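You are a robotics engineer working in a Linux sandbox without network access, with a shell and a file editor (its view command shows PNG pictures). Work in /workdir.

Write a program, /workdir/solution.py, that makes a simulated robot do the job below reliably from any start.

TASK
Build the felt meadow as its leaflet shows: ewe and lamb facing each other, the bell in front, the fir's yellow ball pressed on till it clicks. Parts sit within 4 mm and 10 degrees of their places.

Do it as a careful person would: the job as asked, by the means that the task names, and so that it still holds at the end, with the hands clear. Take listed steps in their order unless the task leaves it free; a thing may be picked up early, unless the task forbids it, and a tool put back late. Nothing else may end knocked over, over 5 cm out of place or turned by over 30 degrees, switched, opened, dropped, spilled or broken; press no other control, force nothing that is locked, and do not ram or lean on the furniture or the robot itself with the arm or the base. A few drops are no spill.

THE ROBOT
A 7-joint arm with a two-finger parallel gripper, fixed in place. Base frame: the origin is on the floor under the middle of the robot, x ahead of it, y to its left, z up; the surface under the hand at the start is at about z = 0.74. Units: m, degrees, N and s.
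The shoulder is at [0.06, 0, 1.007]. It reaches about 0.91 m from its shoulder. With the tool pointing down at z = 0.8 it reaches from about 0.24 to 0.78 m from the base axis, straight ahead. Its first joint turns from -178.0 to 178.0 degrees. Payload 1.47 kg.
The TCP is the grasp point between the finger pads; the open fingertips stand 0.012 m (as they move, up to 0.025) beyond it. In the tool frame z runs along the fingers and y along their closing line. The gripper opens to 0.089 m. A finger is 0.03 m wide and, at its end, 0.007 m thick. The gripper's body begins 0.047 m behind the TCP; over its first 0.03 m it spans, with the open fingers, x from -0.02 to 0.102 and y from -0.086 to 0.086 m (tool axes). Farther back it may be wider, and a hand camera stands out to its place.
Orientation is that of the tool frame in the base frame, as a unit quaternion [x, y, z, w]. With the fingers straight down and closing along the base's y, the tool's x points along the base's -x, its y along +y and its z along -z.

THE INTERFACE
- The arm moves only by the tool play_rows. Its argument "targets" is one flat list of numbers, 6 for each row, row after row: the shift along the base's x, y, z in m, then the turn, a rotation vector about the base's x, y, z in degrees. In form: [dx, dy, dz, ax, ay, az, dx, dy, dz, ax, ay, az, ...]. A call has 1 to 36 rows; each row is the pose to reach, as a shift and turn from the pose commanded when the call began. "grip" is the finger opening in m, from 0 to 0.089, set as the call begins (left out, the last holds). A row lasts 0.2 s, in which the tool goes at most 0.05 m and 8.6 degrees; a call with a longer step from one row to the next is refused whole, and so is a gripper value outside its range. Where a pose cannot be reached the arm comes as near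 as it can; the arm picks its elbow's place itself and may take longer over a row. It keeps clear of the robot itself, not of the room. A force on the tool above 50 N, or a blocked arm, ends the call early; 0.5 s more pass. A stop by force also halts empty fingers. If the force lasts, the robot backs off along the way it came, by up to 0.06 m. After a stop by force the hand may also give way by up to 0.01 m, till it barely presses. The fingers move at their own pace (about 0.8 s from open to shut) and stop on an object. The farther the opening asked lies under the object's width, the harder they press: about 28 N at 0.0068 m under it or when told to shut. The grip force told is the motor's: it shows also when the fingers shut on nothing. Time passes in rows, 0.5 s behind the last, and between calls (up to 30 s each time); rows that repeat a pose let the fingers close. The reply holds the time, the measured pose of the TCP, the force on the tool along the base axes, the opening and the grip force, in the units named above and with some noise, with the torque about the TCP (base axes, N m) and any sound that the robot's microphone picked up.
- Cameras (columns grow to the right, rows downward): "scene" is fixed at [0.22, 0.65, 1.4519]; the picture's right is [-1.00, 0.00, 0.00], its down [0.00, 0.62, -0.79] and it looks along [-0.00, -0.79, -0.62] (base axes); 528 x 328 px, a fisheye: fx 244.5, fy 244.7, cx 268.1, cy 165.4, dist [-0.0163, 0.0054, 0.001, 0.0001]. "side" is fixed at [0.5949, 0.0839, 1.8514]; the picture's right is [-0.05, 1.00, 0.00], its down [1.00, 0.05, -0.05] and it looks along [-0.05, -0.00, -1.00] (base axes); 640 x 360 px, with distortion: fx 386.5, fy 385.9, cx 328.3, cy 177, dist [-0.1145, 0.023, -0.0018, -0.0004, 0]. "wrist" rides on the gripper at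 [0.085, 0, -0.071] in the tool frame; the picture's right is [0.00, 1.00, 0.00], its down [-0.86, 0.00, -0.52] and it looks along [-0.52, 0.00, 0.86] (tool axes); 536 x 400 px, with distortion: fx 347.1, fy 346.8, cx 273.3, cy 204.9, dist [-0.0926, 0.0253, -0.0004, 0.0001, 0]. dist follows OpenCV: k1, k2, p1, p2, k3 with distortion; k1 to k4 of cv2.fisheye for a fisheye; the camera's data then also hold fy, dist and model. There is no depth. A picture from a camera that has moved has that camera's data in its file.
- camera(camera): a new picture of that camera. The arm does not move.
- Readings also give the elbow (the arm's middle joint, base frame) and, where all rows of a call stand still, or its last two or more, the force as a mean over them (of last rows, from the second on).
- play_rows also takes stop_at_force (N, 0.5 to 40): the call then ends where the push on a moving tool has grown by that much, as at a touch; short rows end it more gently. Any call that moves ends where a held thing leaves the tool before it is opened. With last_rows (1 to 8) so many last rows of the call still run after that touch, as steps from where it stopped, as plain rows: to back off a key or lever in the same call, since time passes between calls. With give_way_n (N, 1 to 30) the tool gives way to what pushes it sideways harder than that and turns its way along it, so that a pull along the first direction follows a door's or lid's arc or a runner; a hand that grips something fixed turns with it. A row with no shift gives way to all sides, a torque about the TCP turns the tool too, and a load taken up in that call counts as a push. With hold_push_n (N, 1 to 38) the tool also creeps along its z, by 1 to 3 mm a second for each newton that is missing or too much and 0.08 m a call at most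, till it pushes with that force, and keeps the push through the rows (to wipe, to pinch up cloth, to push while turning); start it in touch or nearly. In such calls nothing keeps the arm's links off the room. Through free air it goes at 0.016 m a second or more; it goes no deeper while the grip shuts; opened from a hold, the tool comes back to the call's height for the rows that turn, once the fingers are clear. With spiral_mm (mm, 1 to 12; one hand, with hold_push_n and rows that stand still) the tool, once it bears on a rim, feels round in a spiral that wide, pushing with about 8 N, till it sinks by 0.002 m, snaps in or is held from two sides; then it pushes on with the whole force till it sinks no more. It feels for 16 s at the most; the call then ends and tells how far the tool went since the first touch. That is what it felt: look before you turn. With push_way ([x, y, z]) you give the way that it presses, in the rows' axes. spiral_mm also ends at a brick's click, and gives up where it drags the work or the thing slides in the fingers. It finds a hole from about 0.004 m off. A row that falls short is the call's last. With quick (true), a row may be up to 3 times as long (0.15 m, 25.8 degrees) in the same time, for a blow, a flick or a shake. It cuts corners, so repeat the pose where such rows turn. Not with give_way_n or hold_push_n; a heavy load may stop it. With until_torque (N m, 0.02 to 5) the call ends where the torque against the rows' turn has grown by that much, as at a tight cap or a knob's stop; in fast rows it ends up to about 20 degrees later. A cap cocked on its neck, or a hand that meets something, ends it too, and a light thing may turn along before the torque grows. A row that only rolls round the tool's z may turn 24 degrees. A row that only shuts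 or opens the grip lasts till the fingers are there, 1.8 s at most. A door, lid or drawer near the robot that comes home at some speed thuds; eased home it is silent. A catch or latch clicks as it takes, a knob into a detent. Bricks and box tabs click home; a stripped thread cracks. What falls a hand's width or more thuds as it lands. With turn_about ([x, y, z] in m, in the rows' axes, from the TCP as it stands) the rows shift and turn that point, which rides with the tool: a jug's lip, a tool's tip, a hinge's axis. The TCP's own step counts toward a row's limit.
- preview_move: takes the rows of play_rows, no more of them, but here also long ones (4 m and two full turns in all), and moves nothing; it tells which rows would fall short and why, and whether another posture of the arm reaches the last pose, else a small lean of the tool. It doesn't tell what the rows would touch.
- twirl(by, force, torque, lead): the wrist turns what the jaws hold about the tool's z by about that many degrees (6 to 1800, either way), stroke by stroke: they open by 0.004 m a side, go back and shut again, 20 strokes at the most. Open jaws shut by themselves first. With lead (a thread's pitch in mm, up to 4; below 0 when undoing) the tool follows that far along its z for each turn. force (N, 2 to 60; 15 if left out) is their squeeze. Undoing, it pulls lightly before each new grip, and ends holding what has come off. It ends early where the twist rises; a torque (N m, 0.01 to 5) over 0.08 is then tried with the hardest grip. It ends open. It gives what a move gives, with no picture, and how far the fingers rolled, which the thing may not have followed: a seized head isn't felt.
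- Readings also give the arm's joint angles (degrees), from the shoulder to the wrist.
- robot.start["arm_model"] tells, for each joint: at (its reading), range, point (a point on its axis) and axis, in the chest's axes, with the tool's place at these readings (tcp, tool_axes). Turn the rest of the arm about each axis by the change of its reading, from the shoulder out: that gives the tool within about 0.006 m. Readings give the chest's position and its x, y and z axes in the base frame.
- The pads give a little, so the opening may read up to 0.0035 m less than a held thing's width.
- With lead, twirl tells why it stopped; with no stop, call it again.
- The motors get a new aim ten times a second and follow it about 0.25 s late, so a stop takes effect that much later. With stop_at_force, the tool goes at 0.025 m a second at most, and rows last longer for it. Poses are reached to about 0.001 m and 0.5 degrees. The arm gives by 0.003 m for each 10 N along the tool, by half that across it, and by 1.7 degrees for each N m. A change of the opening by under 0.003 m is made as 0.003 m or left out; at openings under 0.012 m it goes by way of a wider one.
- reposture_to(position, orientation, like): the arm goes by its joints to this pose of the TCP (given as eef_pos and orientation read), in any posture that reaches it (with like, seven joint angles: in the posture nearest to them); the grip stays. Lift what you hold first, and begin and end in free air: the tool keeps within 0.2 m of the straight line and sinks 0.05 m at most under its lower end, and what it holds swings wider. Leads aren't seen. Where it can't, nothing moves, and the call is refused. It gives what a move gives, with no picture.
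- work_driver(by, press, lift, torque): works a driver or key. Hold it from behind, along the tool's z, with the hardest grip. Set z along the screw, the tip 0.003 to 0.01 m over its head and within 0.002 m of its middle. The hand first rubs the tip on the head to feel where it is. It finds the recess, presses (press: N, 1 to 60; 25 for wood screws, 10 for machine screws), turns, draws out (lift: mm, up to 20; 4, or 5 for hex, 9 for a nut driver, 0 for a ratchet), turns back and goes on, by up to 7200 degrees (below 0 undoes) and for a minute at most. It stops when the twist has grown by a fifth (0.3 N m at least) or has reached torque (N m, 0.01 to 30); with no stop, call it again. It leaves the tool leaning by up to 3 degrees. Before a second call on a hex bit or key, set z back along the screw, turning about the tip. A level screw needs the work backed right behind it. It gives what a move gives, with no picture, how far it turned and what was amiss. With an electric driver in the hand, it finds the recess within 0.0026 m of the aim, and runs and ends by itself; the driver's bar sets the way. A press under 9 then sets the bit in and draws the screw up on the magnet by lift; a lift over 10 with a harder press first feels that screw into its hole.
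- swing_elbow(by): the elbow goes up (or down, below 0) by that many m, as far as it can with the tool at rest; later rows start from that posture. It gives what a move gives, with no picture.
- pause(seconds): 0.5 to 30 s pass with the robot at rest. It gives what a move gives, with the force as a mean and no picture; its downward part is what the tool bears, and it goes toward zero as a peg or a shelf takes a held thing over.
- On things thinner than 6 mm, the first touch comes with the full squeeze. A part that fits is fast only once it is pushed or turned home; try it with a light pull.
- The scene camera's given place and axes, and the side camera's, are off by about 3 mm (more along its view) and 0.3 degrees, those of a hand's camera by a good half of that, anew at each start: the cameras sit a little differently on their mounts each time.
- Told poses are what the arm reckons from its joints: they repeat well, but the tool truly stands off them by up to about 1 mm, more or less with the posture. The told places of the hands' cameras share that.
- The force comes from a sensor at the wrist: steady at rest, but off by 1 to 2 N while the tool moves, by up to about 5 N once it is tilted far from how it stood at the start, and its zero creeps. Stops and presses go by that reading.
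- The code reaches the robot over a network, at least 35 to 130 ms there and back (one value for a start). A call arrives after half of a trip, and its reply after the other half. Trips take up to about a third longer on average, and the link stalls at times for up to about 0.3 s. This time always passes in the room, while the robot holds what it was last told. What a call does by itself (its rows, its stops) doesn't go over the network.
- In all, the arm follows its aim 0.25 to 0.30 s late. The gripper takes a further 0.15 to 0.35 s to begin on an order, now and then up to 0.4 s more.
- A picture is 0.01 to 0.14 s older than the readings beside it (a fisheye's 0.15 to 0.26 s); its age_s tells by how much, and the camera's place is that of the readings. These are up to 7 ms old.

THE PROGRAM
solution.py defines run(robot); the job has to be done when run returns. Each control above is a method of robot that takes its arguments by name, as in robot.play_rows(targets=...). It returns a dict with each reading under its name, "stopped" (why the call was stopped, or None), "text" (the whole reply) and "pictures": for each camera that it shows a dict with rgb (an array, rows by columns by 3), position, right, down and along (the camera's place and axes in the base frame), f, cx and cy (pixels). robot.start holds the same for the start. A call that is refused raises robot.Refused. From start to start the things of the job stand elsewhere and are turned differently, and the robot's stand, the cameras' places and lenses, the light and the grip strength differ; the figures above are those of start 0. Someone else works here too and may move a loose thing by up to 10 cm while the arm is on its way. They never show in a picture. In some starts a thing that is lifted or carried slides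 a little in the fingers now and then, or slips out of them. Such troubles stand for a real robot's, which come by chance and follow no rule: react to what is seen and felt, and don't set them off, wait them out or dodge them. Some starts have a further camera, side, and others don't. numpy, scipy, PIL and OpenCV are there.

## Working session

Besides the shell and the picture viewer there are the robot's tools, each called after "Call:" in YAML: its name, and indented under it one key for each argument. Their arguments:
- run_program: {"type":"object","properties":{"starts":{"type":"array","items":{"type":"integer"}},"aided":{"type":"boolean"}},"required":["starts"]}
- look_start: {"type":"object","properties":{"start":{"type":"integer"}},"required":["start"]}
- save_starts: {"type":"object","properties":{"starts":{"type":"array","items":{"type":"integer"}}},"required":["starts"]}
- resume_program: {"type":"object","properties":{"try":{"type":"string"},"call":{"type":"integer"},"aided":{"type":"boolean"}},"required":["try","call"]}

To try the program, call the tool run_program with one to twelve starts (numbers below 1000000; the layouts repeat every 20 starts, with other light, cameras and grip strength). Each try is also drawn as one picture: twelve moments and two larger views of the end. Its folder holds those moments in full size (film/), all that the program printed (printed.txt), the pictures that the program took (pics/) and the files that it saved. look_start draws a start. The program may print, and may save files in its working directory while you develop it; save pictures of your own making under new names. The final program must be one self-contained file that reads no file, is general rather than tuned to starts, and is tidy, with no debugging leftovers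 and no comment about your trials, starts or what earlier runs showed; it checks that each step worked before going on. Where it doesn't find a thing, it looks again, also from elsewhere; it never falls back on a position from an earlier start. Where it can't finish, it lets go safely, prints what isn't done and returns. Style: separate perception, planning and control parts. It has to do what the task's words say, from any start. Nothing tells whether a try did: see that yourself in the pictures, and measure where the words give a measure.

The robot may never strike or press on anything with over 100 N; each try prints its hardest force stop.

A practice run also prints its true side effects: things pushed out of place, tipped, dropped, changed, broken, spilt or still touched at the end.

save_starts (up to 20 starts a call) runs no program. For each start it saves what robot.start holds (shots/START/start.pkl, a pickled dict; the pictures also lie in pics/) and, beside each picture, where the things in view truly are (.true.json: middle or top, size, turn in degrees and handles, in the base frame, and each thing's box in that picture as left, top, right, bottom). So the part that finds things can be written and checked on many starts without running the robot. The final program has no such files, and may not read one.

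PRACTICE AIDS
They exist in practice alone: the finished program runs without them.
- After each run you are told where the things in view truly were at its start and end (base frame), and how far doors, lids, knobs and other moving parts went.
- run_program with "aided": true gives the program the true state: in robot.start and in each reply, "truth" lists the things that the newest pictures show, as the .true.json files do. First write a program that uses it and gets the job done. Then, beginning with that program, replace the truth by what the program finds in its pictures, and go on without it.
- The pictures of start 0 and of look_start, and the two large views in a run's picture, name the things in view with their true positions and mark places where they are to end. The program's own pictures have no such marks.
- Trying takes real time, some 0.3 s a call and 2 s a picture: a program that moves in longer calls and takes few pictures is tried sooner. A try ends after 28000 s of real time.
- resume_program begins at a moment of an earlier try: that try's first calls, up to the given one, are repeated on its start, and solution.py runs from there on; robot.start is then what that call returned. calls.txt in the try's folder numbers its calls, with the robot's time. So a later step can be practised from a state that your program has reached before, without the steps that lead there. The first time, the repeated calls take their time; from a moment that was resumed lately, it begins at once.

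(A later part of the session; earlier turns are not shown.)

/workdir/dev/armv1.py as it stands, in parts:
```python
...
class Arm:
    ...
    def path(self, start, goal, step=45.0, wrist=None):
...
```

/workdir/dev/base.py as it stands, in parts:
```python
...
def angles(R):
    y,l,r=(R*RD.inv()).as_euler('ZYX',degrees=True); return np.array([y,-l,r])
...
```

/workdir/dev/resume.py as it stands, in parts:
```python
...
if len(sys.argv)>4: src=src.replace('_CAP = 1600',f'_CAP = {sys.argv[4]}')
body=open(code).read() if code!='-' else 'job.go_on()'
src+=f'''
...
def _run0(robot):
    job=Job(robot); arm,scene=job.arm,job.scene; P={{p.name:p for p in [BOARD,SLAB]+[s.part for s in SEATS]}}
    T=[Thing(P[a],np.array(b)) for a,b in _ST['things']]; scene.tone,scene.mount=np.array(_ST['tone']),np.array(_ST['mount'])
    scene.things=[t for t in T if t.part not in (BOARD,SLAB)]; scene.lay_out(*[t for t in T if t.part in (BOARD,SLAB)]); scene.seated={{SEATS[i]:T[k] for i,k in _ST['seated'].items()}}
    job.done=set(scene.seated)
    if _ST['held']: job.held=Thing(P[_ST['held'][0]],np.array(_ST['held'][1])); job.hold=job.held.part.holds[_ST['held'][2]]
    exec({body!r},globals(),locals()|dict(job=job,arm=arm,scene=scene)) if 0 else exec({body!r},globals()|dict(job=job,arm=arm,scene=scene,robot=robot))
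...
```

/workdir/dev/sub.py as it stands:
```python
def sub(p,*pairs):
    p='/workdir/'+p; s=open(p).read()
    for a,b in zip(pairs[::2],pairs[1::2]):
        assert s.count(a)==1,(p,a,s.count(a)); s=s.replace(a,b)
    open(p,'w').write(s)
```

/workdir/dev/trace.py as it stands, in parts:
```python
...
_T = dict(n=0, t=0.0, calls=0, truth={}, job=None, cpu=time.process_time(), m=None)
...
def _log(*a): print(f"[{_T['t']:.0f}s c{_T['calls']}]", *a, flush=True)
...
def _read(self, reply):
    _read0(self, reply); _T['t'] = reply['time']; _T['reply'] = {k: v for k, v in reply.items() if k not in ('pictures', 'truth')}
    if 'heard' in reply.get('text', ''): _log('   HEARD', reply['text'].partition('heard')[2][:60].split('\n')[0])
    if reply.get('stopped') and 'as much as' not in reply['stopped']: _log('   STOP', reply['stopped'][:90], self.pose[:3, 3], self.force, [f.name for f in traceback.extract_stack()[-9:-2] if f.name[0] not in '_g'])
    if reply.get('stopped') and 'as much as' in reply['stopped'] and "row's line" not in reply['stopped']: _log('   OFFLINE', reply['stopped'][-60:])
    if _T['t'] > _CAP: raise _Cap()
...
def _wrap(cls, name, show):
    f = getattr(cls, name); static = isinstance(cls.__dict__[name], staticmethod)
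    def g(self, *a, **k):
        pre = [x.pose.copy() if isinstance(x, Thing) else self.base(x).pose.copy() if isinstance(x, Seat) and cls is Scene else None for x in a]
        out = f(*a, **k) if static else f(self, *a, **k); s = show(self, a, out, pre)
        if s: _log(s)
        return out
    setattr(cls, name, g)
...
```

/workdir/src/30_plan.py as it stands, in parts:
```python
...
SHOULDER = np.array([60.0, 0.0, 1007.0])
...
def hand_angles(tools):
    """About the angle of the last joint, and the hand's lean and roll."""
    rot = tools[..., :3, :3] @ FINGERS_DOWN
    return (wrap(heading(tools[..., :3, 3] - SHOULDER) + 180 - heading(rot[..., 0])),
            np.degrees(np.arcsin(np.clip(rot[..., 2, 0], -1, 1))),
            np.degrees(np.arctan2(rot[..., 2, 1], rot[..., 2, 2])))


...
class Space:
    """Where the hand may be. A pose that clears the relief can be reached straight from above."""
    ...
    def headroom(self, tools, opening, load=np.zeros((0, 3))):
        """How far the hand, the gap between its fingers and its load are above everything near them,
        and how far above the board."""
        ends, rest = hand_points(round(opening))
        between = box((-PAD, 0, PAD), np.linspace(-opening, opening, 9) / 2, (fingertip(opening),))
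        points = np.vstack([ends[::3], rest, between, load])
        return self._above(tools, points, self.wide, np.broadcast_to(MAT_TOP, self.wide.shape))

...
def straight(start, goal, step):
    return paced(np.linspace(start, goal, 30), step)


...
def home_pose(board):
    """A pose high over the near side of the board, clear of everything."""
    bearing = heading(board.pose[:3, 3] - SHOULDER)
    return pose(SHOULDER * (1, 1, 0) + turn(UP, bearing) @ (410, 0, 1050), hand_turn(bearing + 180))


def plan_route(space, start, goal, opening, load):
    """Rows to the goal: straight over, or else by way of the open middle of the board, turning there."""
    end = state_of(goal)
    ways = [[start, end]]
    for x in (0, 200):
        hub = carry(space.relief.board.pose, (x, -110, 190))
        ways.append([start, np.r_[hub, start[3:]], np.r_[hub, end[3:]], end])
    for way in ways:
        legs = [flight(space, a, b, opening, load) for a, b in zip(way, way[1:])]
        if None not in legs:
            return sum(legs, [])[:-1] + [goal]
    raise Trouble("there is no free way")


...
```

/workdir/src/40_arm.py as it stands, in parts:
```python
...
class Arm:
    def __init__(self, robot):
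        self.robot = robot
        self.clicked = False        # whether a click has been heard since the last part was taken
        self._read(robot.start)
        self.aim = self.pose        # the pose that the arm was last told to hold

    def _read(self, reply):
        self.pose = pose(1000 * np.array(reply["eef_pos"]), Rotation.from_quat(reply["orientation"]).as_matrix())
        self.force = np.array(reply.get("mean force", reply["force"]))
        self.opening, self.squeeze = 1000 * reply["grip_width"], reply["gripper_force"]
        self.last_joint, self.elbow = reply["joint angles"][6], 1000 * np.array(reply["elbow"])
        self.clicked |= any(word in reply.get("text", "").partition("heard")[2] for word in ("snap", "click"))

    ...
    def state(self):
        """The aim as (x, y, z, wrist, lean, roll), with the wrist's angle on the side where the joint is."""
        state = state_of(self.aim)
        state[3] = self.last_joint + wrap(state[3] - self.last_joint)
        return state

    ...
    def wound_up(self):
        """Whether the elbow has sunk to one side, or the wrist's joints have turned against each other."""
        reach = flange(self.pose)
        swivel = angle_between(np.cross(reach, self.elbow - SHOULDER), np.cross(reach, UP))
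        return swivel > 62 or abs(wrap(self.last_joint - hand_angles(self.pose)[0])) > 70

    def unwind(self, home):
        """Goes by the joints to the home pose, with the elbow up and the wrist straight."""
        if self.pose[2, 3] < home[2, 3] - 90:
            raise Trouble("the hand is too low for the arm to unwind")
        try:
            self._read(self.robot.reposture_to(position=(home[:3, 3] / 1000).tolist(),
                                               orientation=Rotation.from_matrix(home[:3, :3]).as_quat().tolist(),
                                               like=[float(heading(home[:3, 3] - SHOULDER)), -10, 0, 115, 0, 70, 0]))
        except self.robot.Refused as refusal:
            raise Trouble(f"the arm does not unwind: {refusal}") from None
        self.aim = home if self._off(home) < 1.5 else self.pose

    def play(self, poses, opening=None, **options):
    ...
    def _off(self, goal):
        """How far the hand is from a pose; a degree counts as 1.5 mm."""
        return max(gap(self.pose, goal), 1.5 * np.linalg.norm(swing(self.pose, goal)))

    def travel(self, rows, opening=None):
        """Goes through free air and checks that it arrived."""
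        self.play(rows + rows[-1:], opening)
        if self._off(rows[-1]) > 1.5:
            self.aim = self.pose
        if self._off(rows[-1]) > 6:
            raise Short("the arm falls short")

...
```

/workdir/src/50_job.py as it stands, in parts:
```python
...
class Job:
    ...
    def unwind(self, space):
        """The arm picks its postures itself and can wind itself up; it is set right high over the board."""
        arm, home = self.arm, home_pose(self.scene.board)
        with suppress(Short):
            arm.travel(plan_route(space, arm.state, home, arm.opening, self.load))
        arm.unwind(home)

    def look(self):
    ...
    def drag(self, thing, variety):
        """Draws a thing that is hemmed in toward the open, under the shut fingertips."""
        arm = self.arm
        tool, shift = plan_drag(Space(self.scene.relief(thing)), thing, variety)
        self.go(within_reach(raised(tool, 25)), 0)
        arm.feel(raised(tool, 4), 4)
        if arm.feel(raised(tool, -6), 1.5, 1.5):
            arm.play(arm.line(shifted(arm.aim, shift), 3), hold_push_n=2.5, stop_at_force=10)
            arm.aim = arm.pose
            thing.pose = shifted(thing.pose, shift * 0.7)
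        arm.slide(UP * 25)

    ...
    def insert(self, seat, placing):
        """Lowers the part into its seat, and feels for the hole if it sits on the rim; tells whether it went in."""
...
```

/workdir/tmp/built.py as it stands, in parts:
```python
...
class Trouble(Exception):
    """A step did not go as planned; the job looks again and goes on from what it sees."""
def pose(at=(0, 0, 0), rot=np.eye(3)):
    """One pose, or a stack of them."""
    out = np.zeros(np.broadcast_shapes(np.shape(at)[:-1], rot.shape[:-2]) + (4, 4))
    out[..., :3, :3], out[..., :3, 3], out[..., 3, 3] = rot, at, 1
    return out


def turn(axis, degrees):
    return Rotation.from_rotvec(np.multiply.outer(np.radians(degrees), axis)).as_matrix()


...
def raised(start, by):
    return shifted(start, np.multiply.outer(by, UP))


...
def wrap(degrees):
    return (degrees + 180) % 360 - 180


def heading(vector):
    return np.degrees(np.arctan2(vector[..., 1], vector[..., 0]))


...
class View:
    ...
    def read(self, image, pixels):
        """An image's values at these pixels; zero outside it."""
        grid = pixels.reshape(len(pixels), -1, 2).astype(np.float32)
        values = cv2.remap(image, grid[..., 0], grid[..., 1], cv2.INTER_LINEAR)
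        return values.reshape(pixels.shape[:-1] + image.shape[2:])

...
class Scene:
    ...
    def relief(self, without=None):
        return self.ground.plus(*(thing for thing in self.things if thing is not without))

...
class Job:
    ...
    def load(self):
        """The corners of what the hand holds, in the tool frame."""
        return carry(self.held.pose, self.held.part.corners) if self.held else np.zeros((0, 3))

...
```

```bash
cd /workdir && cat src/25_scene.py && cat dev/trace.py
```

```text
class Scene:
    """What is known of the bench: the board, the slab and the small parts, loose or in their seats."""

    def __init__(self):
        self.tone, self.mount = None, CAMERA
        self.board = self.slab = self.ground = None
        self.things, self.seated = [], {}
        self.last_seen = {}         # for each part that has gone missing, the place where it was
        self.mistaken = []          # places where a close look did not show the part that is wanted now

    def lay_out(self, board, slab=None):
        self.board, self.slab = board, slab
        self.ground = Relief(board).plus(*self.others(*self.things))

    def others(self, *but):
        return [thing for thing in [self.board, self.slab] + self.things if thing and thing not in but]

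    def relief(self, without=None):
        return self.ground.plus(*(thing for thing in self.things if thing is not without))

    def loose(self, part):
        """The loose parts of a kind; those that lie about come before those on stands."""
        return sorted((thing for thing in self.things if thing.part is part and thing not in self.seated.values()),
                      key=self.on_stand)

    def lacks(self, part):
        return sum(thing.part is part for thing in self.things) < sum(seat.part is part for seat in SEATS)

    def base(self, seat):
        return next((thing for other, thing in self.seated.items() if other.part is seat.base), self.slab)

    def stack(self, base):
        """A thing and all that is seated on it."""
        riders = [thing for seat, thing in self.seated.items() if seat.base is base.part]
        return [base] + [thing for rider in riders for thing in self.stack(rider)]

    def move(self, base, to):
        by = to @ inverse(base.pose)
        for thing in self.stack(base):
            thing.pose = by @ thing.pose

    def forget(self, base):
        for thing in self.stack(base):
            self.things.remove(thing)
            self.last_seen[thing.part] = thing.middle
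        self.seated = {seat: thing for seat, thing in self.seated.items() if thing in self.things}

    def on_stand(self, thing):
        return thing.tilt < 8 and any(gap(thing.pose, self.board.pose @ at) < 4 for at in STANDS.get(thing.part, []))

    def floats(self, thing):
        """Whether a thing seems to stand upright in the air."""
        return thing.tilt < 8 and not self.on_stand(thing) and hovering(thing, self.ground) > 1.7

    def fit_on_stand(self, thing, views):
        """The fit of a part that stands in a hole or on a pin, where it can only lean or turn a little."""
        spread = (0.6, 0.6, 0.3, 1.2, 1.2, 0.01) if thing.part.round else (2, 2, 0.3, 0.5, 0.5, 15)
        fitted = refine(thing, views, self.others(thing), spread, (5, 3, 2, 2), pivot=np.zeros(3))
        return fitted, match(fitted, views, self.others(thing))

    def spot(self, part, views, least=0.0):
        """Looks in the views for a missing part: on its stands, on the bench and on top of other things."""
        for at in STANDS.get(part, []):
            start = Thing(part, self.board.pose @ at)
            if self.lacks(part) and all(gap(start.pose, thing.pose) > 6 for thing in self.things):
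                thing, rating = self.fit_on_stand(start, views)
                if rating.good:
                    self.things.append(thing)
        if self.lacks(part):
            found = (find(part, views, self.others(), self.ground, self.mistaken)
                     or find(part, views, self.others(), self.relief(), self.mistaken))
            if found and found[1].score > least:
                self.things.append(found[0])

    def take_stock(self, views):
        """Notes every loose part that these views show; those on stands and large ones first, as they hide others."""
        for thing in [thing for thing in self.things if thing not in self.seated.values()]:
            rating = match(thing, views, self.others(thing))
            if rating.seen > 0.5 and rating.fill < 0.4:
                self.forget(thing)
        for part in sorted({seat.part for seat in SEATS}, key=lambda part: (part not in STANDS, -part.areas.sum())):
            self.spot(part, views, 0.5)

    def update(self, thing, views):
        """Fits a loose thing anew to close views; tells whether the fit is beyond doubt."""
        others = self.others(thing)
        if self.on_stand(thing):
            fitted, rating = self.fit_on_stand(thing, views)
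        else:
            relief = self.relief(thing) if hovering(thing, self.ground) > 12 else self.ground
            fitted, rating = locate(thing.part, views, thing.middle, others, relief, earlier=[thing])
        if not (rating.good and match(fitted, views[-1:], others).good):
            self.forget(thing)
            self.mistaken.append(thing.middle)
            self.spot(thing.part, views[-1:])
            raise Trouble(f"the {thing.part.name} is not where it was")
        thing.pose = fitted.pose
        return rating.score > 0.6 and not self.floats(thing)

    def fit_base(self, seat, view, held):
        """Fits anew what a part is about to go on; tells whether it is still about where it was."""
        base = self.base(seat)
        shape = Thing(LEGS.get(seat.part, base.part), base.pose)
        others = [other for other in self.others(base) if other.part.name != shape.part.name] + [held]
        pivot, spread = seat.at[:3, 3], (1.5, 1.5, 0.4, 0.7, 0.7, 2)
        if base.part is SLAB:
            spread = (1.0, 1.0, 0.01, 0.01, 0.01, 0.2)
        elif base.part is TRUNK:
            pivot, spread = np.zeros(3), (0.4, 0.4, 0.3, 2, 2, 0.01)
        fitted = refine(shape, [view], others, spread, (8, 5, 3, 2, 2), pivot=pivot)
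        there = match(fitted, [view], others).edge > (0.6 if seat.part in LEGS else 0.42)
        if there:
            self.move(base, fitted.pose)
        return there

    @staticmethod
    def fit_held(held, hold, view):
        """The fit of what the hand holds: as it was gripped, unless it has clearly slid or swung between the pads."""
        axes, spin = view.tool[:3, :3], 0.01 if held.part.round else 1

        def fit(spread, slide=0, swung=0):
            start = nudged(held.pose, np.r_[-slide * UP, swung * axes[:, 1]], carry(held.pose, hold.at))
            thing = refine(Thing(held.part, start), [view], [], spread, (6, 4, 3, 2), axes, np.array(hold.at))
            return thing, match(thing, [view], []).edge

        loose = (0.6, 0.3, 2.5, 0.5, 1.5, 1.5 * spin)
        moved = [fit(loose, slide) for slide in (-8, -4, 0, 4, 8)] + [fit(loose, 0, swung) for swung in (-7, -3, 3, 7)]
        best, edge = max(moved, key=lambda pair: pair[1] - 0.02 * gap(pair[0].pose, held.pose))
        if edge < 0.15:
            raise Trouble(f"the {held.part.name} has shifted in the hand")
        firm, firm_edge = fit((0.25, 0.3, 0.4, 0.3, 0.4, spin))
        return best if edge > firm_edge + 0.14 else firm

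    def fit_seated(self, seat, views):
        """How much too high a part stands in its seat; None if the views do not show it there."""
        goal, known = self.base(seat).pose @ seat.at, self.seated.get(seat)
        others = self.others(known)
        spread = (0.8, 0.8, 2.5, 1.5, 1.5, 0.01 if seat.part.round else 3)
        fits = [refine(Thing(seat.part, raised(goal, lift)), views, others, spread, pivot=np.array(seat.mouth))
                for lift in (0, 4, 8)]
        thing, rating = max(((fit, match(fit, views, others)) for fit in fits),
                            key=lambda pair: pair[1].score - 0.01 * gap(pair[0].pose, goal))
        shift = thing.middle - carry(goal, seat.part.middle)
        angle = angle_between(thing.pose[:3, 2], goal[:3, 2]) if seat.part.round else np.linalg.norm(swing(goal, thing.pose))
        shown = rating.fill > 0.9 and rating.edge > 0.25 if seat.part in (POMPOM, *TIERS) else rating.good
        if not shown or np.hypot(*shift[:2]) > (5 if seat.base is TRUNK else 3.3) or angle > 8 or shift[2] < -5:
            return None
        if known is None:
            self.things.append(thing)
        self.seated.setdefault(seat, thing).pose = thing.pose
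        return shift[2]




# ---- development tracing (not part of the final program)
import sys, pickle, time, traceback, zlib
np.set_printoptions(precision=1, suppress=True, linewidth=200)
_T = dict(n=0, t=0.0, calls=0, truth={}, job=None, cpu=time.process_time(), m=None)
_CAP = 1600
_ONLY = None
if _ONLY:
    _miss0 = Job.missing
    Job.missing = lambda self: [s for s in _miss0(self) if SEATS.index(s) in _ONLY]
    Job.review = lambda self: None
class _Cap(BaseException): pass
def _log(*a): print(f"[{_T['t']:.0f}s c{_T['calls']}]", *a, flush=True)
def _truth(r):
    t = r.get('truth')
    if t: _T['truth'] = t if isinstance(t, list) else t.get('things', [])
_read0 = Arm._read
def _read(self, reply):
    _read0(self, reply); _T['t'] = reply['time']; _T['reply'] = {k: v for k, v in reply.items() if k not in ('pictures', 'truth')}
    if 'heard' in reply.get('text', ''): _log('   HEARD', reply['text'].partition('heard')[2][:60].split('\n')[0])
    if reply.get('stopped') and 'as much as' not in reply['stopped']: _log('   STOP', reply['stopped'][:90], self.pose[:3, 3], self.force, [f.name for f in traceback.extract_stack()[-9:-2] if f.name[0] not in '_g'])
    if reply.get('stopped') and 'as much as' in reply['stopped'] and "row's line" not in reply['stopped']: _log('   OFFLINE', reply['stopped'][-60:])
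    if _T['t'] > _CAP: raise _Cap()
Arm._read = _read
_play0 = Arm.play
def _play(self, poses, *a, **k):
    _T['calls'] += (len(poses) + 35) // 36
    return _play0(self, poses, *a, **k)
Arm.play = _play
def _picture(self):
    r = self.robot.camera(camera='wrist'); _T['calls'] += 1; _T['n'] += 1; _truth(r); j = _T['job']; sc = j.scene
    p = dict(r['pictures']['wrist']); p['jpg'] = cv2.imencode('.png', p.pop('rgb'))[1]
    pickle.dump(dict(picture=p, state=_T['reply'], truth=_T['truth'], tone=sc.tone, mount=sc.mount, where=[f.name for f in traceback.extract_stack()[-7:-1]],
                     things=[(t.part.name, t.pose) for t in sc.others()], seated={SEATS.index(s): sc.others().index(t) for s, t in sc.seated.items()},
                     held=j.held and (j.held.part.name, j.held.pose, j.held.part.holds.index(j.hold))), open(f"v{_T['n']:03d}.pkl", 'wb'))
    return r['pictures']['wrist']
Arm.picture = _picture
def _wrap(cls, name, show):
    f = getattr(cls, name); static = isinstance(cls.__dict__[name], staticmethod)
    def g(self, *a, **k):
        pre = [x.pose.copy() if isinstance(x, Thing) else self.base(x).pose.copy() if isinstance(x, Seat) and cls is Scene else None for x in a]
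        out = f(*a, **k) if static else f(self, *a, **k); s = show(self, a, out, pre)
        if s: _log(s)
        return out
    setattr(cls, name, g)
_match0 = match
def match(thing, views, others):
    m = _match0(thing, views, others); _T.setdefault('ms', []).append((thing, m)); del _T['ms'][:-3]; return m
_m = lambda m: f"m{m.seen:.2f}/{m.fill:.2f}/{m.edge:.2f}"
def _d(a, b, part, R=np.eye(3), at=None):
    at = part.middle if at is None else at
    return f"d{(carry(b, at) - carry(a, at)) @ R} r{swing(a, b) @ R}"
_N = {'black leg':BLACK_LEG,'brown leg':BROWN_LEG,'ewe body':EWE,'lamb body':LAMB,'ewe head':EWE_HEAD,'lamb head':LAMB_HEAD,'bell collar':COLLAR,'tail pompom':POMPOM,'felt top ball':BALL,'largest fir tier':TIERS[0],'large fir tier':TIERS[1],'small fir tier':TIERS[2],'smallest fir tier':TIERS[3],'fir trunk':TRUNK}
def _vs(thing, tool=np.eye(4)):
    c = carry(thing.pose, (thing.part.corners.min(0) + thing.part.corners.max(0)) / 2)
    T = [t for t in _T['truth'] if _N.get(t['name']) is thing.part]
    if not T: return ''
    t = min(T, key=lambda t: np.linalg.norm(np.array(t['centre']) * 1000 - c))
    return f"TRUE{(np.array(t['centre']) * 1000 - c) @ tool[:3, :3]} tilt{t.get('tilt')}" + ('' if thing.part.round else f" yaw{wrap(t['yaw'] - heading(thing.pose[:3, 0])):.0f}")
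def _seated(s, a, o, p):
    goal = s.base(a[0]).pose @ a[0].at; t, m = max(_T['ms'], key=lambda pair: pair[1].score - 0.01 * gap(pair[0].pose, goal))
    return f"  v{_T['n']} seated {a[0].part.name} {'NONE' if o is None else 'ok'} {_d(goal, t.pose, t.part)} {_m(m)} {_vs(Thing(a[0].part, goal))}"
_wrap(Scene, 'take_stock', lambda s, a, o, p: 'stock ' + '; '.join(f"{t.part.name[:7]} {carry(inverse(s.board.pose), t.middle)[:2].round().astype(int)} t{t.tilt:.0f}" for t in s.things if not s.on_stand(t)) + f" | on stands {sum(s.on_stand(t) for t in s.things)} mount {s.mount[:3,3]}")
_wrap(Scene, 'update', lambda s, a, o, p: f"  v{_T['n']} update {a[0].part.name} {o} d{a[0].middle - carry(p[0], a[0].part.middle)} tilt{a[0].tilt:.0f} " + ' '.join(_m(_match0(a[0], [v], s.others(a[0]))) for v in a[1][-2:]) + ' ' + _vs(a[0]))
_wrap(Scene, 'fit_held', lambda s, a, o, p: f"  v{_T['n']} held {_d(p[0], o.pose, a[0].part, a[2].tool[:3,:3], a[1].at)} {_m(_match0(o, [a[2]], []))} {_vs(o, a[2].tool)}")
_wrap(Scene, 'fit_base', lambda s, a, o, p: f"  v{_T['n']} base {'' if o else 'NONE'} {_d(p[0], _T['ms'][-1][0].pose, a[0].base, at=np.add(a[0].at[:3,3], UP*a[0].depth))} {_m(_T['ms'][-1][1])}")
_wrap(Scene, 'fit_seated', _seated)
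_wrap(Job, 'take', lambda s, a, o, p: f"TAKE {a[0].part.name} h{a[0].part.holds.index(a[1].hold)} at{carry(a[1].held, a[1].hold.at)} ang{np.array(hand_angles(a[1].tool))} w{s.arm.opening:.1f} gf{s.arm.squeeze} {_T.get('park')}")
_wrap(Arm, 'unwind', lambda s, a, o, p: 'UNWOUND')
_wrap(Job, 'park', lambda s, a, o, p: "PARKED")
_wrap(Job, 'survey', lambda s, a, o, p: "SURVEYED")
_wrap(Job, 'review', lambda s, a, o, p: f"REVIEWED {[x.part.name for x in s.missing()]}")
_wrap(Job, 'press', lambda s, a, o, p: f"  PRESSED {a[0].part.name} click {s.arm.clicked}")
_wrap(Arm, 'holds', lambda s, a, o, p: '' if o else f"  NOHOLD w{s.opening:.1f} gf{s.squeeze} for {a[0].width}")
_feel0 = Arm.feel
def _feel(self, goal, force, step=5):
    o = _feel0(self, goal, force, step)
    if o: _T.setdefault('touch', []).append(round(float(self.pose[2, 3] - goal[2, 3]), 1))
    return o
Arm.feel = _feel
_ins0 = Job.insert
def _ins(self, seat, placing):
    _T['touch'] = []; o = _ins0(self, seat, placing)
    _log(f"  insert {o} short{placing.short:.1f} T{_T['touch']} ang{np.array(hand_angles(self.arm.pose))} F{self.arm.force}"); return o
Job.insert = _ins
_rest0 = Arm.rest
def _rest(self, at=None):
    o = _rest0(self, at); _T.setdefault('touch', []).append(round(float(o[2]), 1)); return o
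Arm.rest = _rest
_ease0 = Job.ease_on
def _ease(self, seat, placing):
    _T['touch'] = []; o = _ease0(self, seat, placing)
    _log(f"  ease {o} short{placing.short:.1f} F{_T['touch']} lean{self.scene.base(seat).pose[:2, 2] * 127} w{self.arm.opening:.1f}"); return o
Job.ease_on = _ease
_DROP = None
_travel0 = Arm.travel
def _travel(self, rows, opening=None):
    j = _T['job']; rng = _T.setdefault('rng', np.random.default_rng(int(self.robot.start['pictures']['wrist']['rgb'].astype(int).sum()) if 'wrist' in self.robot.start['pictures'] else 0))
    if _DROP and j.held and len(rows) > 5 and traceback.extract_stack()[-2].name == 'go' and j.missing():
        k = SEATS.index(j.missing()[0]); seen = _T.setdefault('dropped', set())
        if k not in seen and (seen.add(k) or rng.random() < _DROP.get(k, _DROP.get('all', 0))):
            i = int(rng.integers(0, len(rows) - 3))
            if i: self.play(rows[:i])
            with suppress(Dropped): self.play(rows[i:i + 5], min(self.opening + 14, 88))
            self.aim = self.pose; _log('DROP', j.held.part.name, i, len(rows), carry(inverse(j.scene.board.pose), self.pose[:3, 3]))
            raise Dropped('dropped on purpose')
    return _travel0(self, rows, opening)
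Arm.travel = _travel
_wrap(Job, 'drag', lambda s, a, o, p: "DRAGGED")
_wrap(Job, 'choose', lambda s, a, o, p: _T.__setitem__('park', '' if o[1] is None else f"park{angle_between(o[1].goals[0][:3, 2], UP):.0f}/{len(o[1].goals)}"))
_init0 = Job.__init__
def _init(self, robot): _T['job'] = self; _init0(self, robot)
Job.__init__ = _init
_tr0 = Trouble.__init__
def _tr(self, *a): _tr0(self, *a); _log('   raise', str(a[0])[:70], [f.name for f in traceback.extract_stack()[-7:-1] if f.name[0] != '_' and f.name != 'g'])
Trouble.__init__ = _tr
_run0 = run
def run(robot):
    out = sys.stdout; sys.stdout = open('log.txt', 'w'); _truth(robot.start)
    try: _run0(robot)
    except _Cap: print('Stopped: CAP')
    except Exception: traceback.print_exc(file=sys.stdout)
    _log('END cpu', round(time.process_time() - _T['cpu'])); sys.stdout.flush(); sys.stdout = out
    print(''.join(l for l in open('log.txt') if l.startswith(('Trouble', 'Stopped', 'Not done', 'The meadow')) or 'Error' in l or 'END' in l)[-700:])
```

Call:
resume_program:
  try: "045_start201"
  call: 216
  aided: true

```text
start 201: the program ran to its end; ended at 379 s after 8 calls; force stops 0; side effects: fm lamb leg1 is still touched; picture: runs/046_start201/film.png
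truly, at the start (base frame, m): meadow slab middle [0.566, 0.241, 0.761], turned -45.0 degrees; black leg middle [0.346, 0.248, 0.779], turned -45.0 degrees; black leg middle [0.377, 0.217, 0.779], turned -45.0 degrees; black leg middle [0.408, 0.186, 0.779], turned -45.0 degrees; black leg middle [0.439, 0.155, 0.779], turned -45.0 degrees; ewe body middle [0.448, 0.471, 0.785], turned 22.0 degrees; ewe head middle [0.351, 0.511, 0.763], turned -179.0 degrees; bell collar middle [0.4, 0.386, 0.76], turned -35.0 degrees; tail pompom middle [0.324, 0.277, 0.757], turned 149.0 degrees; brown leg middle [0.48, 0.114, 0.774], turned -45.0 degrees; brown leg middle [0.511, 0.083, 0.774], turned -45.0 degrees; brown leg middle [0.542, 0.052, 0.774], turned -45.0 degrees; brown leg middle [0.573, 0.021, 0.774], turned -45.0 degrees; lamb body middle [0.665, -0.127, 0.775], turned -68.0 degrees; lamb head middle [0.235, 0.386, 0.761], turned -44.0 degrees; fir trunk middle [0.672, 0.021, 0.816], turned -45.0 degrees
truly, at the end (base frame, m): meadow slab middle [0.566, 0.241, 0.761], turned -45.0 degrees; black leg middle [0.49, 0.325, 0.785], turned -60.0 degrees; black leg middle [0.509, 0.344, 0.785], turned -30.0 degrees; black leg middle [0.523, 0.293, 0.785], turned 159.0 degrees; black leg middle [0.542, 0.312, 0.785], turned -30.0 degrees; ewe body middle [0.448, 0.471, 0.785], turned 22.0 degrees; ewe head middle [0.351, 0.511, 0.763], turned -179.0 degrees; bell collar middle [0.4, 0.386, 0.76], turned -35.0 degrees; tail pompom middle [0.324, 0.277, 0.757], turned 149.0 degrees; brown leg middle [0.433, 0.166, 1.017], turned -61.0 degrees; brown leg middle [0.542, 0.052, 0.774], turned -45.0 degrees; brown leg middle [0.573, 0.021, 0.774], turned -45.0 degrees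; lamb body middle [0.665, -0.127, 0.775], turned -68.0 degrees; lamb head middle [0.235, 0.386, 0.761], turned -44.0 degrees; fir trunk middle [0.672, 0.021, 0.816], turned -45.0 degrees; largest fir tier middle [0.781, 0.018, 0.759], turned -45.0 degrees
[379s c1] END cpu 0
```

```bash
cd /workdir && cat runs/046_start201/log.txt; grep -n "unwind\|UNWOUND\|falls short" runs/045_start201/log.txt | head -20; sed -n 205,222p runs/045_start201/calls.txt | cut -c1-200
```

```text
[373s c0] start [ 50  44  -9  98 143 -55 -51] [478.9 157.2 798.4] [ 80.1 -37.3   0.6]
[377s c1] home [   8   18   22   82  173  -81 -174] [ 0.4 -0.4  0.5] [ 0.2 -0.2 -0.1] True
[377s c1] std False [   8   18   22   82  173  -81 -174] True
[377s c1] std high False [   8   18   22   82  173  -81 -174] True
[377s c1] std far False [   8   18   22   82  173  -81 -174] True
[377s c1] half False [   8   18   22   82  173  -81 -174] True
[377s c1] std False [   8   18   22   82  173  -81 -174] True
[379s c1] none True [ -25   38   84   85  142  -90 -147] True
[379s c1] std False [ -25   38   84   85  142  -90 -147] True
[379s c1] END cpu 0
29:[199s c108] UNWOUND
58:[377s c216]    raise the arm does not unwind: it found no way there; nothing moved ['park', 'go', 'unwind', 'unwind']
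59:[379s c217]    raise the arm falls short ['step', 'park', 'go', 'travel']
60:[382s c218]    raise the arm does not unwind: it found no way there; nothing moved ['park', 'go', 'unwind', 'unwind']
61:Trouble with the brown leg: the arm does not unwind: it found no way there; nothing moved
62:[386s c221]    raise the arm does not unwind: it found no way there; nothing moved ['park', 'go', 'unwind', 'unwind']
63:[388s c222]    raise the arm falls short ['free_the_hand', 'park', 'go', 'travel']
64:[390s c223]    raise the arm does not unwind: it found no way there; nothing moved ['park', 'go', 'unwind', 'unwind']
65:[394s c226]    raise the arm does not unwind: it found no way there; nothing moved ['park', 'go', 'unwind', 'unwind']
66:[396s c227]    raise the arm falls short ['free_the_hand', 'park', 'go', 'travel']
67:[398s c228]    raise the arm does not unwind: it found no way there; nothing moved ['park', 'go', 'unwind', 'unwind']
68:[422s c234] UNWOUND
75:[464s c259] UNWOUND
80:[497s c274] UNWOUND
94:[582s c312] UNWOUND
171:[1048s c596] UNWOUND
226:[1515s c935] UNWOUND
254:[1760s c1106] UNWOUND
205 350.1 s play_rows
206 354.1 s play_rows
207 354.1 s camera
208 362.7 s play_rows
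209 363.7 s play_rows
210 365.5 s play_rows
211 366.5 s play_rows
212 367.5 s play_rows
213 368.9 s play_rows
214 369.9 s play_rows
215 371.3 s play_rows
216 372.7 s play_rows
217 376.6 s play_rows
218 379.3 s play_rows
219 382.1 s play_rows
220 383.4 s play_rows
221 384.6 s play_rows
222 385.9 s play_rows
```

```bash
cd /workdir && python -c "
import pickle
s=pickle.load(open('shots/1/start.pkl','rb'))
print(s.keys()); print(s['arm_model']); print({k:v for k,v in s.items() if k not in('pictures','arm_model','text')})
"; sed -n 45,58p runs/045_start201/log.txt | cut -c1-220
```

```text
dict_keys(['stopped', 'text', 'time', 'eef_pos', 'orientation', 'force', 'wrist_torque', 'grip_width', 'gripper_force', 'joint angles', 'elbow', 'chest position', 'chest axes', 'pictures', 'arm_model'])
{'at': [-37.86, -5.54, 2.25, 113.31, 0.23, 72.24, 144.2], 'range': [[-175.0, 175.0], [-116.0, 118.0], [-175.0, 175.0], [-3.0, 181.0], [-175.0, 175.0], [-95.0, 178.0], [-175.0, 175.0]], 'point': [[0.06, 0.0, 0.0], [0.06, 0.0, 0.0], [0.0377, 0.0174, 0.2916], [0.0802, -0.0131, 0.2967], [0.3644, -0.2169, 0.2659], [0.3644, -0.2169, 0.2659], [0.4261, -0.2612, 0.1689]], 'axis': [[0.0, 0.0, 1.0], [0.6138, 0.7895, 0.0], [-0.0762, 0.0592, 0.9953], [0.5824, 0.8129, -0.0038], [0.7734, -0.5556, -0.3054], [0.5834, 0.8122, 0.0], [-0.0003, 0.0002, -1.0]], 'slides': [False, False, False, False, False, False, False], 'tcp': [0.4261, -0.2612, 0.0191], 'tool_axes': [[-1.0, -0.002, 0.0003], [-0.002, 1.0, 0.0002], [-0.0003, 0.0002, -1.0]]}
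{'stopped': None, 'time': 0.0, 'eef_pos': [0.4261, -0.261, 1.0262], 'orientation': [-0.001, 1.0, 0.0, 0.0], 'force': [0.0, 0.0, 0.0], 'wrist_torque': [0.0, 0.0, 0.0], 'grip_width': 0.0889, 'gripper_force': 0.0, 'joint angles': [-37.9, -5.5, 2.3, 113.3, 0.2, 72.2, 144.2], 'elbow': [0.08, -0.0129, 1.3037], 'chest position': [0.0, -0.0, 1.007], 'chest axes': [[1.0, 0.0004, 0.0], [-0.0004, 1.0, 0.0], [0.0, 0.0, 1.0]]}
[292s c172]   insert True short0.0 T[18.0, 5.9] ang[37.2 -0.3  0.2] F[-0.4 -0.3  0.5]
[299s c177]   v33 seated brown leg ok d[ 0.4 -0.2 -0.5] r[ 0.1  0.3 -0. ] m0.83/0.48/0.85 TRUE[ 0.8 -0.1 -0.1] tilt0
[303s c180]   v34 update brown leg True d[-0.  -0.2  0. ] tilt0 m0.91/0.87/0.96 TRUE[-0.5 -0.1 -0.1] tilt0
[311s c186] TAKE brown leg h0 at[-4.   0.  16.8] ang[-19.5  -0.2  -0. ] w9.3 gf27.2 
[314s c188] DROP brown leg 2 6 [ 17.8  15.2 118.3]
[314s c188]    raise dropped on purpose ['work_on', 'step', 'put', 'sight', 'go']
Trouble with the brown leg: dropped on purpose
[321s c193]   v35 seated brown leg NONE d[-0.2 -0.   0.6] r[-0.  -0.2  0. ] m0.85/0.01/0.14 TRUE[-13.7 -14.6  -0.1] tilt0
[324s c195]   v36 seated brown leg NONE d[ 0.2 -0.1 -1.7] r[0.2 0.3 0. ] m0.81/0.03/0.21 TRUE[-13.7 -14.6  -0.1] tilt0
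[328s c197]   v37 seated brown leg NONE d[ 0.2 -0.2 -1.7] r[0.1 0.3 0. ] m0.87/0.03/0.19 TRUE[-13.7 -14.6  -0.1] tilt0
[342s c203]   v40 update brown leg True d[-0.4 -0.5 -0.8] tilt85 m1.00/0.98/0.97 TRUE[-1.1  0.  -1.1] tilt90
[354s c206]   v41 update brown leg True d[-0.7 -0.5 -1.7] tilt90 m1.00/0.98/0.95 m1.00/0.99/0.89 TRUE[-0.4  0.6  0.6] tilt90
[373s c215] TAKE brown leg h0 at[-11.5   0.   22.3] ang[ 80.4 -37.4  -0. ] w9.3 gf28.2 park0/24
[377s c216]    raise the arm does not unwind: it found no way there; nothing moved ['park', 'go', 'unwind', 'unwind']
```

```bash
cd /workdir && cat > tmp/p.py <<'EOF'
import sys; sys.path.insert(0,'dev')
from sub import sub
sub('src/30_plan.py','''def plan_route(space''','''def posed(model, joints):
    """The tool's pose for each set of joint angles."""
    tools = pose(1000 * np.array(model["tcp"]), np.transpose(model["tool_axes"]))
    for k in reversed(range(7)):
        rots, point = turn(model["axis"][k], joints[..., k] - model["at"][k]), 1000 * np.array(model["point"][k])
        tools = pose(point - rots @ point, rots) @ tools
    return raised(tools, SHOULDER[2])


def plan_unwinding(space, model, joints, opening, load):
    """Postures that lead to one with the elbow up and the wrist straight.
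    The hand swings out on the way, so the arm may have to be tucked in meanwhile."""
    rest = np.array([heading(space.relief.board.pose[:3, 3] - SHOULDER), -10, 0, 115, 0, 70, 0])
    share = np.linspace(0, 1, 25)[1:, None]
    for tuck in (0, 1, 2):
        postures = joints + share * (rest - joints) + tuck * np.sin(np.pi * share) * (0, -20, 0, 12, 0, 0, 0)
        if space.headroom(posed(model, postures), opening, load)[0].min() > 60:
            return postures[5::6]
    raise Trouble("there is no room for the arm to unwind")


def plan_route(space''')
sub('src/40_arm.py','''    def unwind(self, home):
        """Goes by the joints to the home pose, with the elbow up and the wrist straight."""
        if self.pose[2, 3] < home[2, 3] - 90:
            raise Trouble("the hand is too low for the arm to unwind")
        try:
            self._read(self.robot.reposture_to(position=(home[:3, 3] / 1000).tolist(),
                                               orientation=Rotation.from_matrix(home[:3, :3]).as_quat().tolist(),
                                               like=[float(heading(home[:3, 3] - SHOULDER)), -10, 0, 115, 0, 70, 0]))
        except self.robot.Refused as refusal:
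            raise Trouble(f"the arm does not unwind: {refusal}") from None
        self.aim = home if self._off(home) < 1.5 else self.pose
''','''    def reposture(self, joints):
        """Goes by the joints to a posture."""
        tool = posed(self.model, joints)
        try:
            self._read(self.robot.reposture_to(position=(tool[:3, 3] / 1000).tolist(), like=joints.tolist(),
                                               orientation=Rotation.from_matrix(tool[:3, :3]).as_quat().tolist()))
        except self.robot.Refused as refusal:
            raise Trouble(f"the arm does not unwind: {refusal}") from None
        self.aim = tool if self._off(tool) < 1.5 else self.pose
''',
'''        self.robot = robot
''','''        self.robot, self.model = robot, robot.start["arm_model"]
''',
'self.last_joint, self.elbow = reply["joint angles"][6], 1000','self.joints, self.elbow = np.array(reply["joint angles"]), 1000',
'state[3] = self.last_joint + wrap(state[3] - self.last_joint)','state[3] = self.joints[6] + wrap(state[3] - self.joints[6])',
'abs(wrap(self.last_joint - hand','abs(wrap(self.joints[6] - hand')
sub('src/50_job.py','''        arm, home = self.arm, home_pose(self.scene.board)
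        with suppress(Short):
            arm.travel(plan_route(space, arm.state, home, arm.opening, self.load))
        arm.unwind(home)
''','''        arm = self.arm
        with suppress(Short):
            arm.travel(plan_route(space, arm.state, home_pose(self.scene.board), arm.opening, self.load))
        for joints in plan_unwinding(space, arm.model, arm.joints, arm.opening, self.load):
            arm.reposture(joints)
''')
sub('dev/trace.py',"_wrap(Arm, 'unwind', lambda s, a, o, p: 'UNWOUND')","_wrap(Job, 'unwind', lambda s, a, o, p: f'UNWOUND {s.arm.joints.round()}')")
EOF
python tmp/p.py
cat > tmp/e2.py <<'EOF'
J=lambda: np.array(_T['reply']['joint angles']).round().astype(int)
space=Space(scene.relief()); _log('start',J(),arm.pose[:3,3],np.array(hand_angles(arm.pose)))
try: arm.travel(plan_route(space,arm.state,home_pose(scene.board),arm.opening,job.load))
except Trouble as e: pass
_log('home',J(),arm.pose[:3,3],np.array(hand_angles(arm.pose)),arm.wound_up)
for j in plan_unwinding(space,arm.model,arm.joints,arm.opening,job.load):
    arm.reposture(j); _log(j.round(),J(),arm.pose[:3,3],arm._off(posed(arm.model,j)),arm.wound_up)
arm.travel(plan_route(space,arm.state,home_pose(scene.board),arm.opening,job.load)); _log('home',J(),arm.pose[:3,3],np.array(hand_angles(arm.pose)),arm.wound_up)
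EOF
python - <<'EOF'
s=open('/workdir/dev/resume.py').read()
if 'arm_model' not in s:
    s=s.replace("    job=Job(robot);","    robot.start.setdefault('arm_model',{model!r}); job=Job(robot);").replace("body=open","model=pickle.load(open('/workdir/shots/1/start.pkl','rb'))['arm_model']\nbody=open")
    open('/workdir/dev/resume.py','w').write(s)
EOF
python dev/resume.py 045_start201 41 tmp/e2.py 5000
```

```text
picture call 206
```

Call:
resume_program:
  try: "045_start201"
  call: 216
  aided: true

```text
start 201: the program ran to its end; ended at 379 s after 3 calls; force stops 0; side effects: fm lamb leg1 is still touched; picture: runs/047_start201/film.png
truly, at the start (base frame, m): meadow slab middle [0.566, 0.241, 0.761], turned -45.0 degrees; black leg middle [0.346, 0.248, 0.779], turned -45.0 degrees; black leg middle [0.377, 0.217, 0.779], turned -45.0 degrees; black leg middle [0.408, 0.186, 0.779], turned -45.0 degrees; black leg middle [0.439, 0.155, 0.779], turned -45.0 degrees; ewe body middle [0.448, 0.471, 0.785], turned 22.0 degrees; ewe head middle [0.351, 0.511, 0.763], turned -179.0 degrees; bell collar middle [0.4, 0.386, 0.76], turned -35.0 degrees; tail pompom middle [0.324, 0.277, 0.757], turned 149.0 degrees; brown leg middle [0.48, 0.114, 0.774], turned -45.0 degrees; brown leg middle [0.511, 0.083, 0.774], turned -45.0 degrees; brown leg middle [0.542, 0.052, 0.774], turned -45.0 degrees; brown leg middle [0.573, 0.021, 0.774], turned -45.0 degrees; lamb body middle [0.665, -0.127, 0.775], turned -68.0 degrees; lamb head middle [0.235, 0.386, 0.761], turned -44.0 degrees; fir trunk middle [0.672, 0.021, 0.816], turned -45.0 degrees
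truly, at the end (base frame, m): meadow slab middle [0.566, 0.241, 0.761], turned -45.0 degrees; ewe body middle [0.448, 0.471, 0.785], turned 22.0 degrees; ewe head middle [0.351, 0.511, 0.763], turned -179.0 degrees; brown leg middle [0.658, 0.097, 1.103], turned -93.0 degrees; brown leg middle [0.542, 0.052, 0.774], turned -45.0 degrees; brown leg middle [0.573, 0.021, 0.774], turned -45.0 degrees; lamb body middle [0.665, -0.127, 0.775], turned -68.0 degrees; lamb head middle [0.235, 0.386, 0.761], turned -44.0 degrees; fir trunk middle [0.672, 0.021, 0.816], turned -45.0 degrees; largest fir tier middle [0.781, 0.018, 0.759], turned -45.0 degrees; large fir tier middle [0.494, 0.028, 0.759], turned -52.0 degrees; small fir tier middle [0.909, 0.068, 0.758], turned 35.0 degrees; smallest fir tier middle [0.705, 0.113, 0.759], turned 46.0 degrees; felt top ball middle [0.74, -0.022, 0.758], turned 91.0 degrees; purple project board middle [0.537, 0.212, 0.753], turned -45.0 degrees; red bobbins drawer middle [0.958, -0.173, 1.094], slid to 0.0 (shut 0.0, open 0.129)
truly, parts that move: red bobbins drawer slides from 0 (shut) to 129 (open) mm: 0 at the start, 0 to 0 on the way, 0 at the end
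[378s c1] END cpu 0
```

```bash
cd /workdir && cat runs/047*/log.txt; python dev/resume.py 045_start214 100 tmp/e2.py 5000
```

```text
[373s c0] start [ 50  44  -9  98 143 -55 -51] [478.9 157.2 798.4] [ 80.1 -37.3   0.6]
[377s c1] home [   8   18   22   82  174  -82 -174] [ 434.7  166.4 1050.4] [ 0.   0.1 -0.2] True
[378s c1] [  12.   11.   17.   90.  130.  -44. -131.] [  15   11   12   89  132  -43 -132] [ 632.9  101.3 1123.9] 0.5219539880243709 True
[378s c1]    raise the arm does not unwind: it found no way there; nothing moved ['<module>', 'run', '<module>', 'reposture']
Traceback (most recent call last):
  File "solution.py", line 2284, in run
    try: _run0(robot)
         ~~~~~^^^^^^^
  File "solution.py", line 2297, in _run0
    exec("J=lambda: np.array(_T['reply']['joint angles']).round().astype(int)\nspace=Space(scene.relief()); _log('start',J(),arm.pose[:3,3],np.array(hand_angles(arm.pose)))\ntry: arm.travel(plan_route(space,arm.state,home_pose(scene.board),arm.opening,job.load))\nexcept Trouble as e: pass\n_log('home',J(),arm.pose[:3,3],np.array(hand_angles(arm.pose)),arm.wound_up)\nfor j in plan_unwinding(space,arm.model,arm.joints,arm.opening,job.load):\n    arm.reposture(j); _log(j.round(),J(),arm.pose[:3,3],arm._off(posed(arm.model,j)),arm.wound_up)\narm.travel(plan_route(space,arm.state,home_pose(scene.board),arm.opening,job.load)); _log('home',J(),arm.pose[:3,3],np.array(hand_angles(arm.pose)),arm.wound_up)\n",globals(),locals()|dict(job=job,arm=arm,scene=scene)) if 0 else exec("J=lambda: np.array(_T['reply']['joint angles']).round().astype(int)\nspace=Space(scene.relief()); _log('start',J(),arm.pose[:3,3],np.array(hand_angles(arm.pose)))\ntry: arm.travel(plan_route(space,arm.state,home_pose(scene.board),arm.opening,job.load))\nexcept Trouble as e: pass\n_log('home',J(),arm.pose[:3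,3],np.array(hand_angles(arm.pose)),arm.wound_up)\nfor j in plan_unwinding(space,arm.model,arm.joints,arm.opening,job.load):\n    arm.reposture(j); _log(j.round(),J(),arm.pose[:3,3],arm._off(posed(arm.model,j)),arm.wound_up)\narm.travel(plan_route(space,arm.state,home_pose(scene.board),arm.opening,job.load)); _log('home',J(),arm.pose[:3,3],np.array(hand_angles(arm.pose)),arm.wound_up)\n",globals()|dict(job=job,arm=arm,scene=scene,robot=robot))
                                                                                                                                                                                                                                                                                                                                                                                                                                                                                                                                                                                                                                                                                                                                                                                                     ~~~~^^^^^^^^^^^^^^^^^^^^^^^^^^^^^^^^^^^^^^^^^^^^^^^^^^^^^^^^^^^^^^^^^^^^^^^^^^^^^^^^^^^^^^^^^^^^^^^^^^^^^^^^^^^^^^^^^^^^^^^^^^^^^^^^^^^^^^^^^^^^^^^^^^^^^^^^^^^^^^^^^^^^^^^^^^^^^^^^^^^^^^^^^^^^^^^^^^^^^^^^^^^^^^^^^^^^^^^^^^^^^^^^^^^^^^^^^^^^^^^^^^^^^^^^^^^^^^^^^^^^^^^^^^^^^^^^^^^^^^^^^^^^^^^^^^^^^^^^^^^^^^^^^^^^^^^^^^^^^^^^^^^^^^^^^^^^^^^^^^^^^^^^^^^^^^^^^^^^^^^^^^^^^^^^^^^^^^^^^^^^^^^^^^^^^^^^^^^^^^^^^^^^^^^^^^^^^^^^^^^^^^^^^^^^^^^^^^^^^^^^^^^^^^^^^^^^^^^^^^^^^^^^^^^^^^^^^^^^^^^^^^^^^^^^^^^^^^^^^^^^^^^^^^^^^^^^^^^^^^^^^^^^^^^^^^^^^^^^^^^^^^^^^^^^^^^^^^^^^^^^^^^^^^^^^^^^^^^^^^^^^^^^^^^^^^^^^^^^^^^^^^^^^^^^^^^^^^^^^^^^^^^^^^^^^^^^^^^^^^^^^^^^^^^^^^^^^^^^^^^^^^^^^^^^^^^^^^^^^^^^^^^^^^^^^^^^^^^^^^^^^^^^^^^^^^^^^^^^^^^^^^^^^^^^^^^^^^^^^^^^^^^^^^^^^^^^^^^^^
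  File "<string>", line 7, in <module>
  File "solution.py", line 1611, in reposture
    raise Trouble(f"the arm does not unwind: {refusal}") from None
<run_path>.Trouble: the arm does not unwind: it found no way there; nothing moved
[378s c1] END cpu 0
picture call 508
```

Call:
resume_program:
  try: "045_start214"
  call: 516
  aided: true

```text
start 214: the program ran to its end; ended at 935 s after 3 calls; force stops 0; side effects: fm lamb head is still touched; picture: runs/048_start214/film.png
truly, at the start (base frame, m): meadow slab middle [0.566, 0.24, 0.761], turned -45.0 degrees; black leg middle [0.346, 0.248, 0.779], turned -45.0 degrees; black leg middle [0.377, 0.217, 0.779], turned -45.0 degrees; black leg middle [0.408, 0.186, 0.779], turned -45.0 degrees; black leg middle [0.439, 0.155, 0.779], turned -45.0 degrees; ewe body middle [0.384, 0.535, 0.785], turned 134.0 degrees; ewe head middle [0.257, 0.419, 0.763], turned 134.0 degrees; bell collar middle [0.4, 0.386, 0.76], turned -35.0 degrees; tail pompom middle [0.352, 0.313, 0.757], turned -108.0 degrees; brown leg middle [0.48, 0.114, 0.774], turned -45.0 degrees; brown leg middle [0.511, 0.083, 0.774], turned -45.0 degrees; brown leg middle [0.542, 0.052, 0.774], turned -45.0 degrees; brown leg middle [0.573, 0.021, 0.774], turned -45.0 degrees; lamb body middle [0.688, -0.098, 0.775], turned 122.0 degrees; lamb head middle [0.237, 0.331, 0.761], turned 137.0 degrees; fir trunk middle [0.672, 0.021, 0.816], turned -45.0 degrees
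truly, at the end (base frame, m): meadow slab middle [0.566, 0.24, 0.761], turned -45.0 degrees; black leg middle [0.49, 0.325, 0.785], turned -60.0 degrees; black leg middle [0.509, 0.344, 0.785], turned -30.0 degrees; black leg middle [0.542, 0.312, 0.785], turned -41.0 degrees; black leg middle [0.523, 0.293, 0.785], turned -28.0 degrees; ewe body middle [0.516, 0.318, 0.838], turned -44.0 degrees; ewe head middle [0.542, 0.293, 0.877], turned -45.0 degrees; bell collar middle [0.539, 0.296, 0.859], turned -45.0 degrees; tail pompom middle [0.492, 0.342, 0.86], turned -125.0 degrees; lamb body middle [0.564, 0.185, 0.818], turned 134.0 degrees; lamb head middle [0.628, 0.129, 1.22], turned 94.0 degrees; fir trunk middle [0.672, 0.021, 0.816], turned -45.0 degrees; largest fir tier middle [0.781, 0.018, 0.759], turned -45.0 degrees; large fir tier middle [0.815, 0.132, 0.759], turned -101.0 degrees; small fir tier middle [0.869, 0.02, 0.756], turned -129.0 degrees; smallest fir tier middle [0.72, 0.105, 0.759], turned -118.0 degrees
[934s c1] END cpu 1
```

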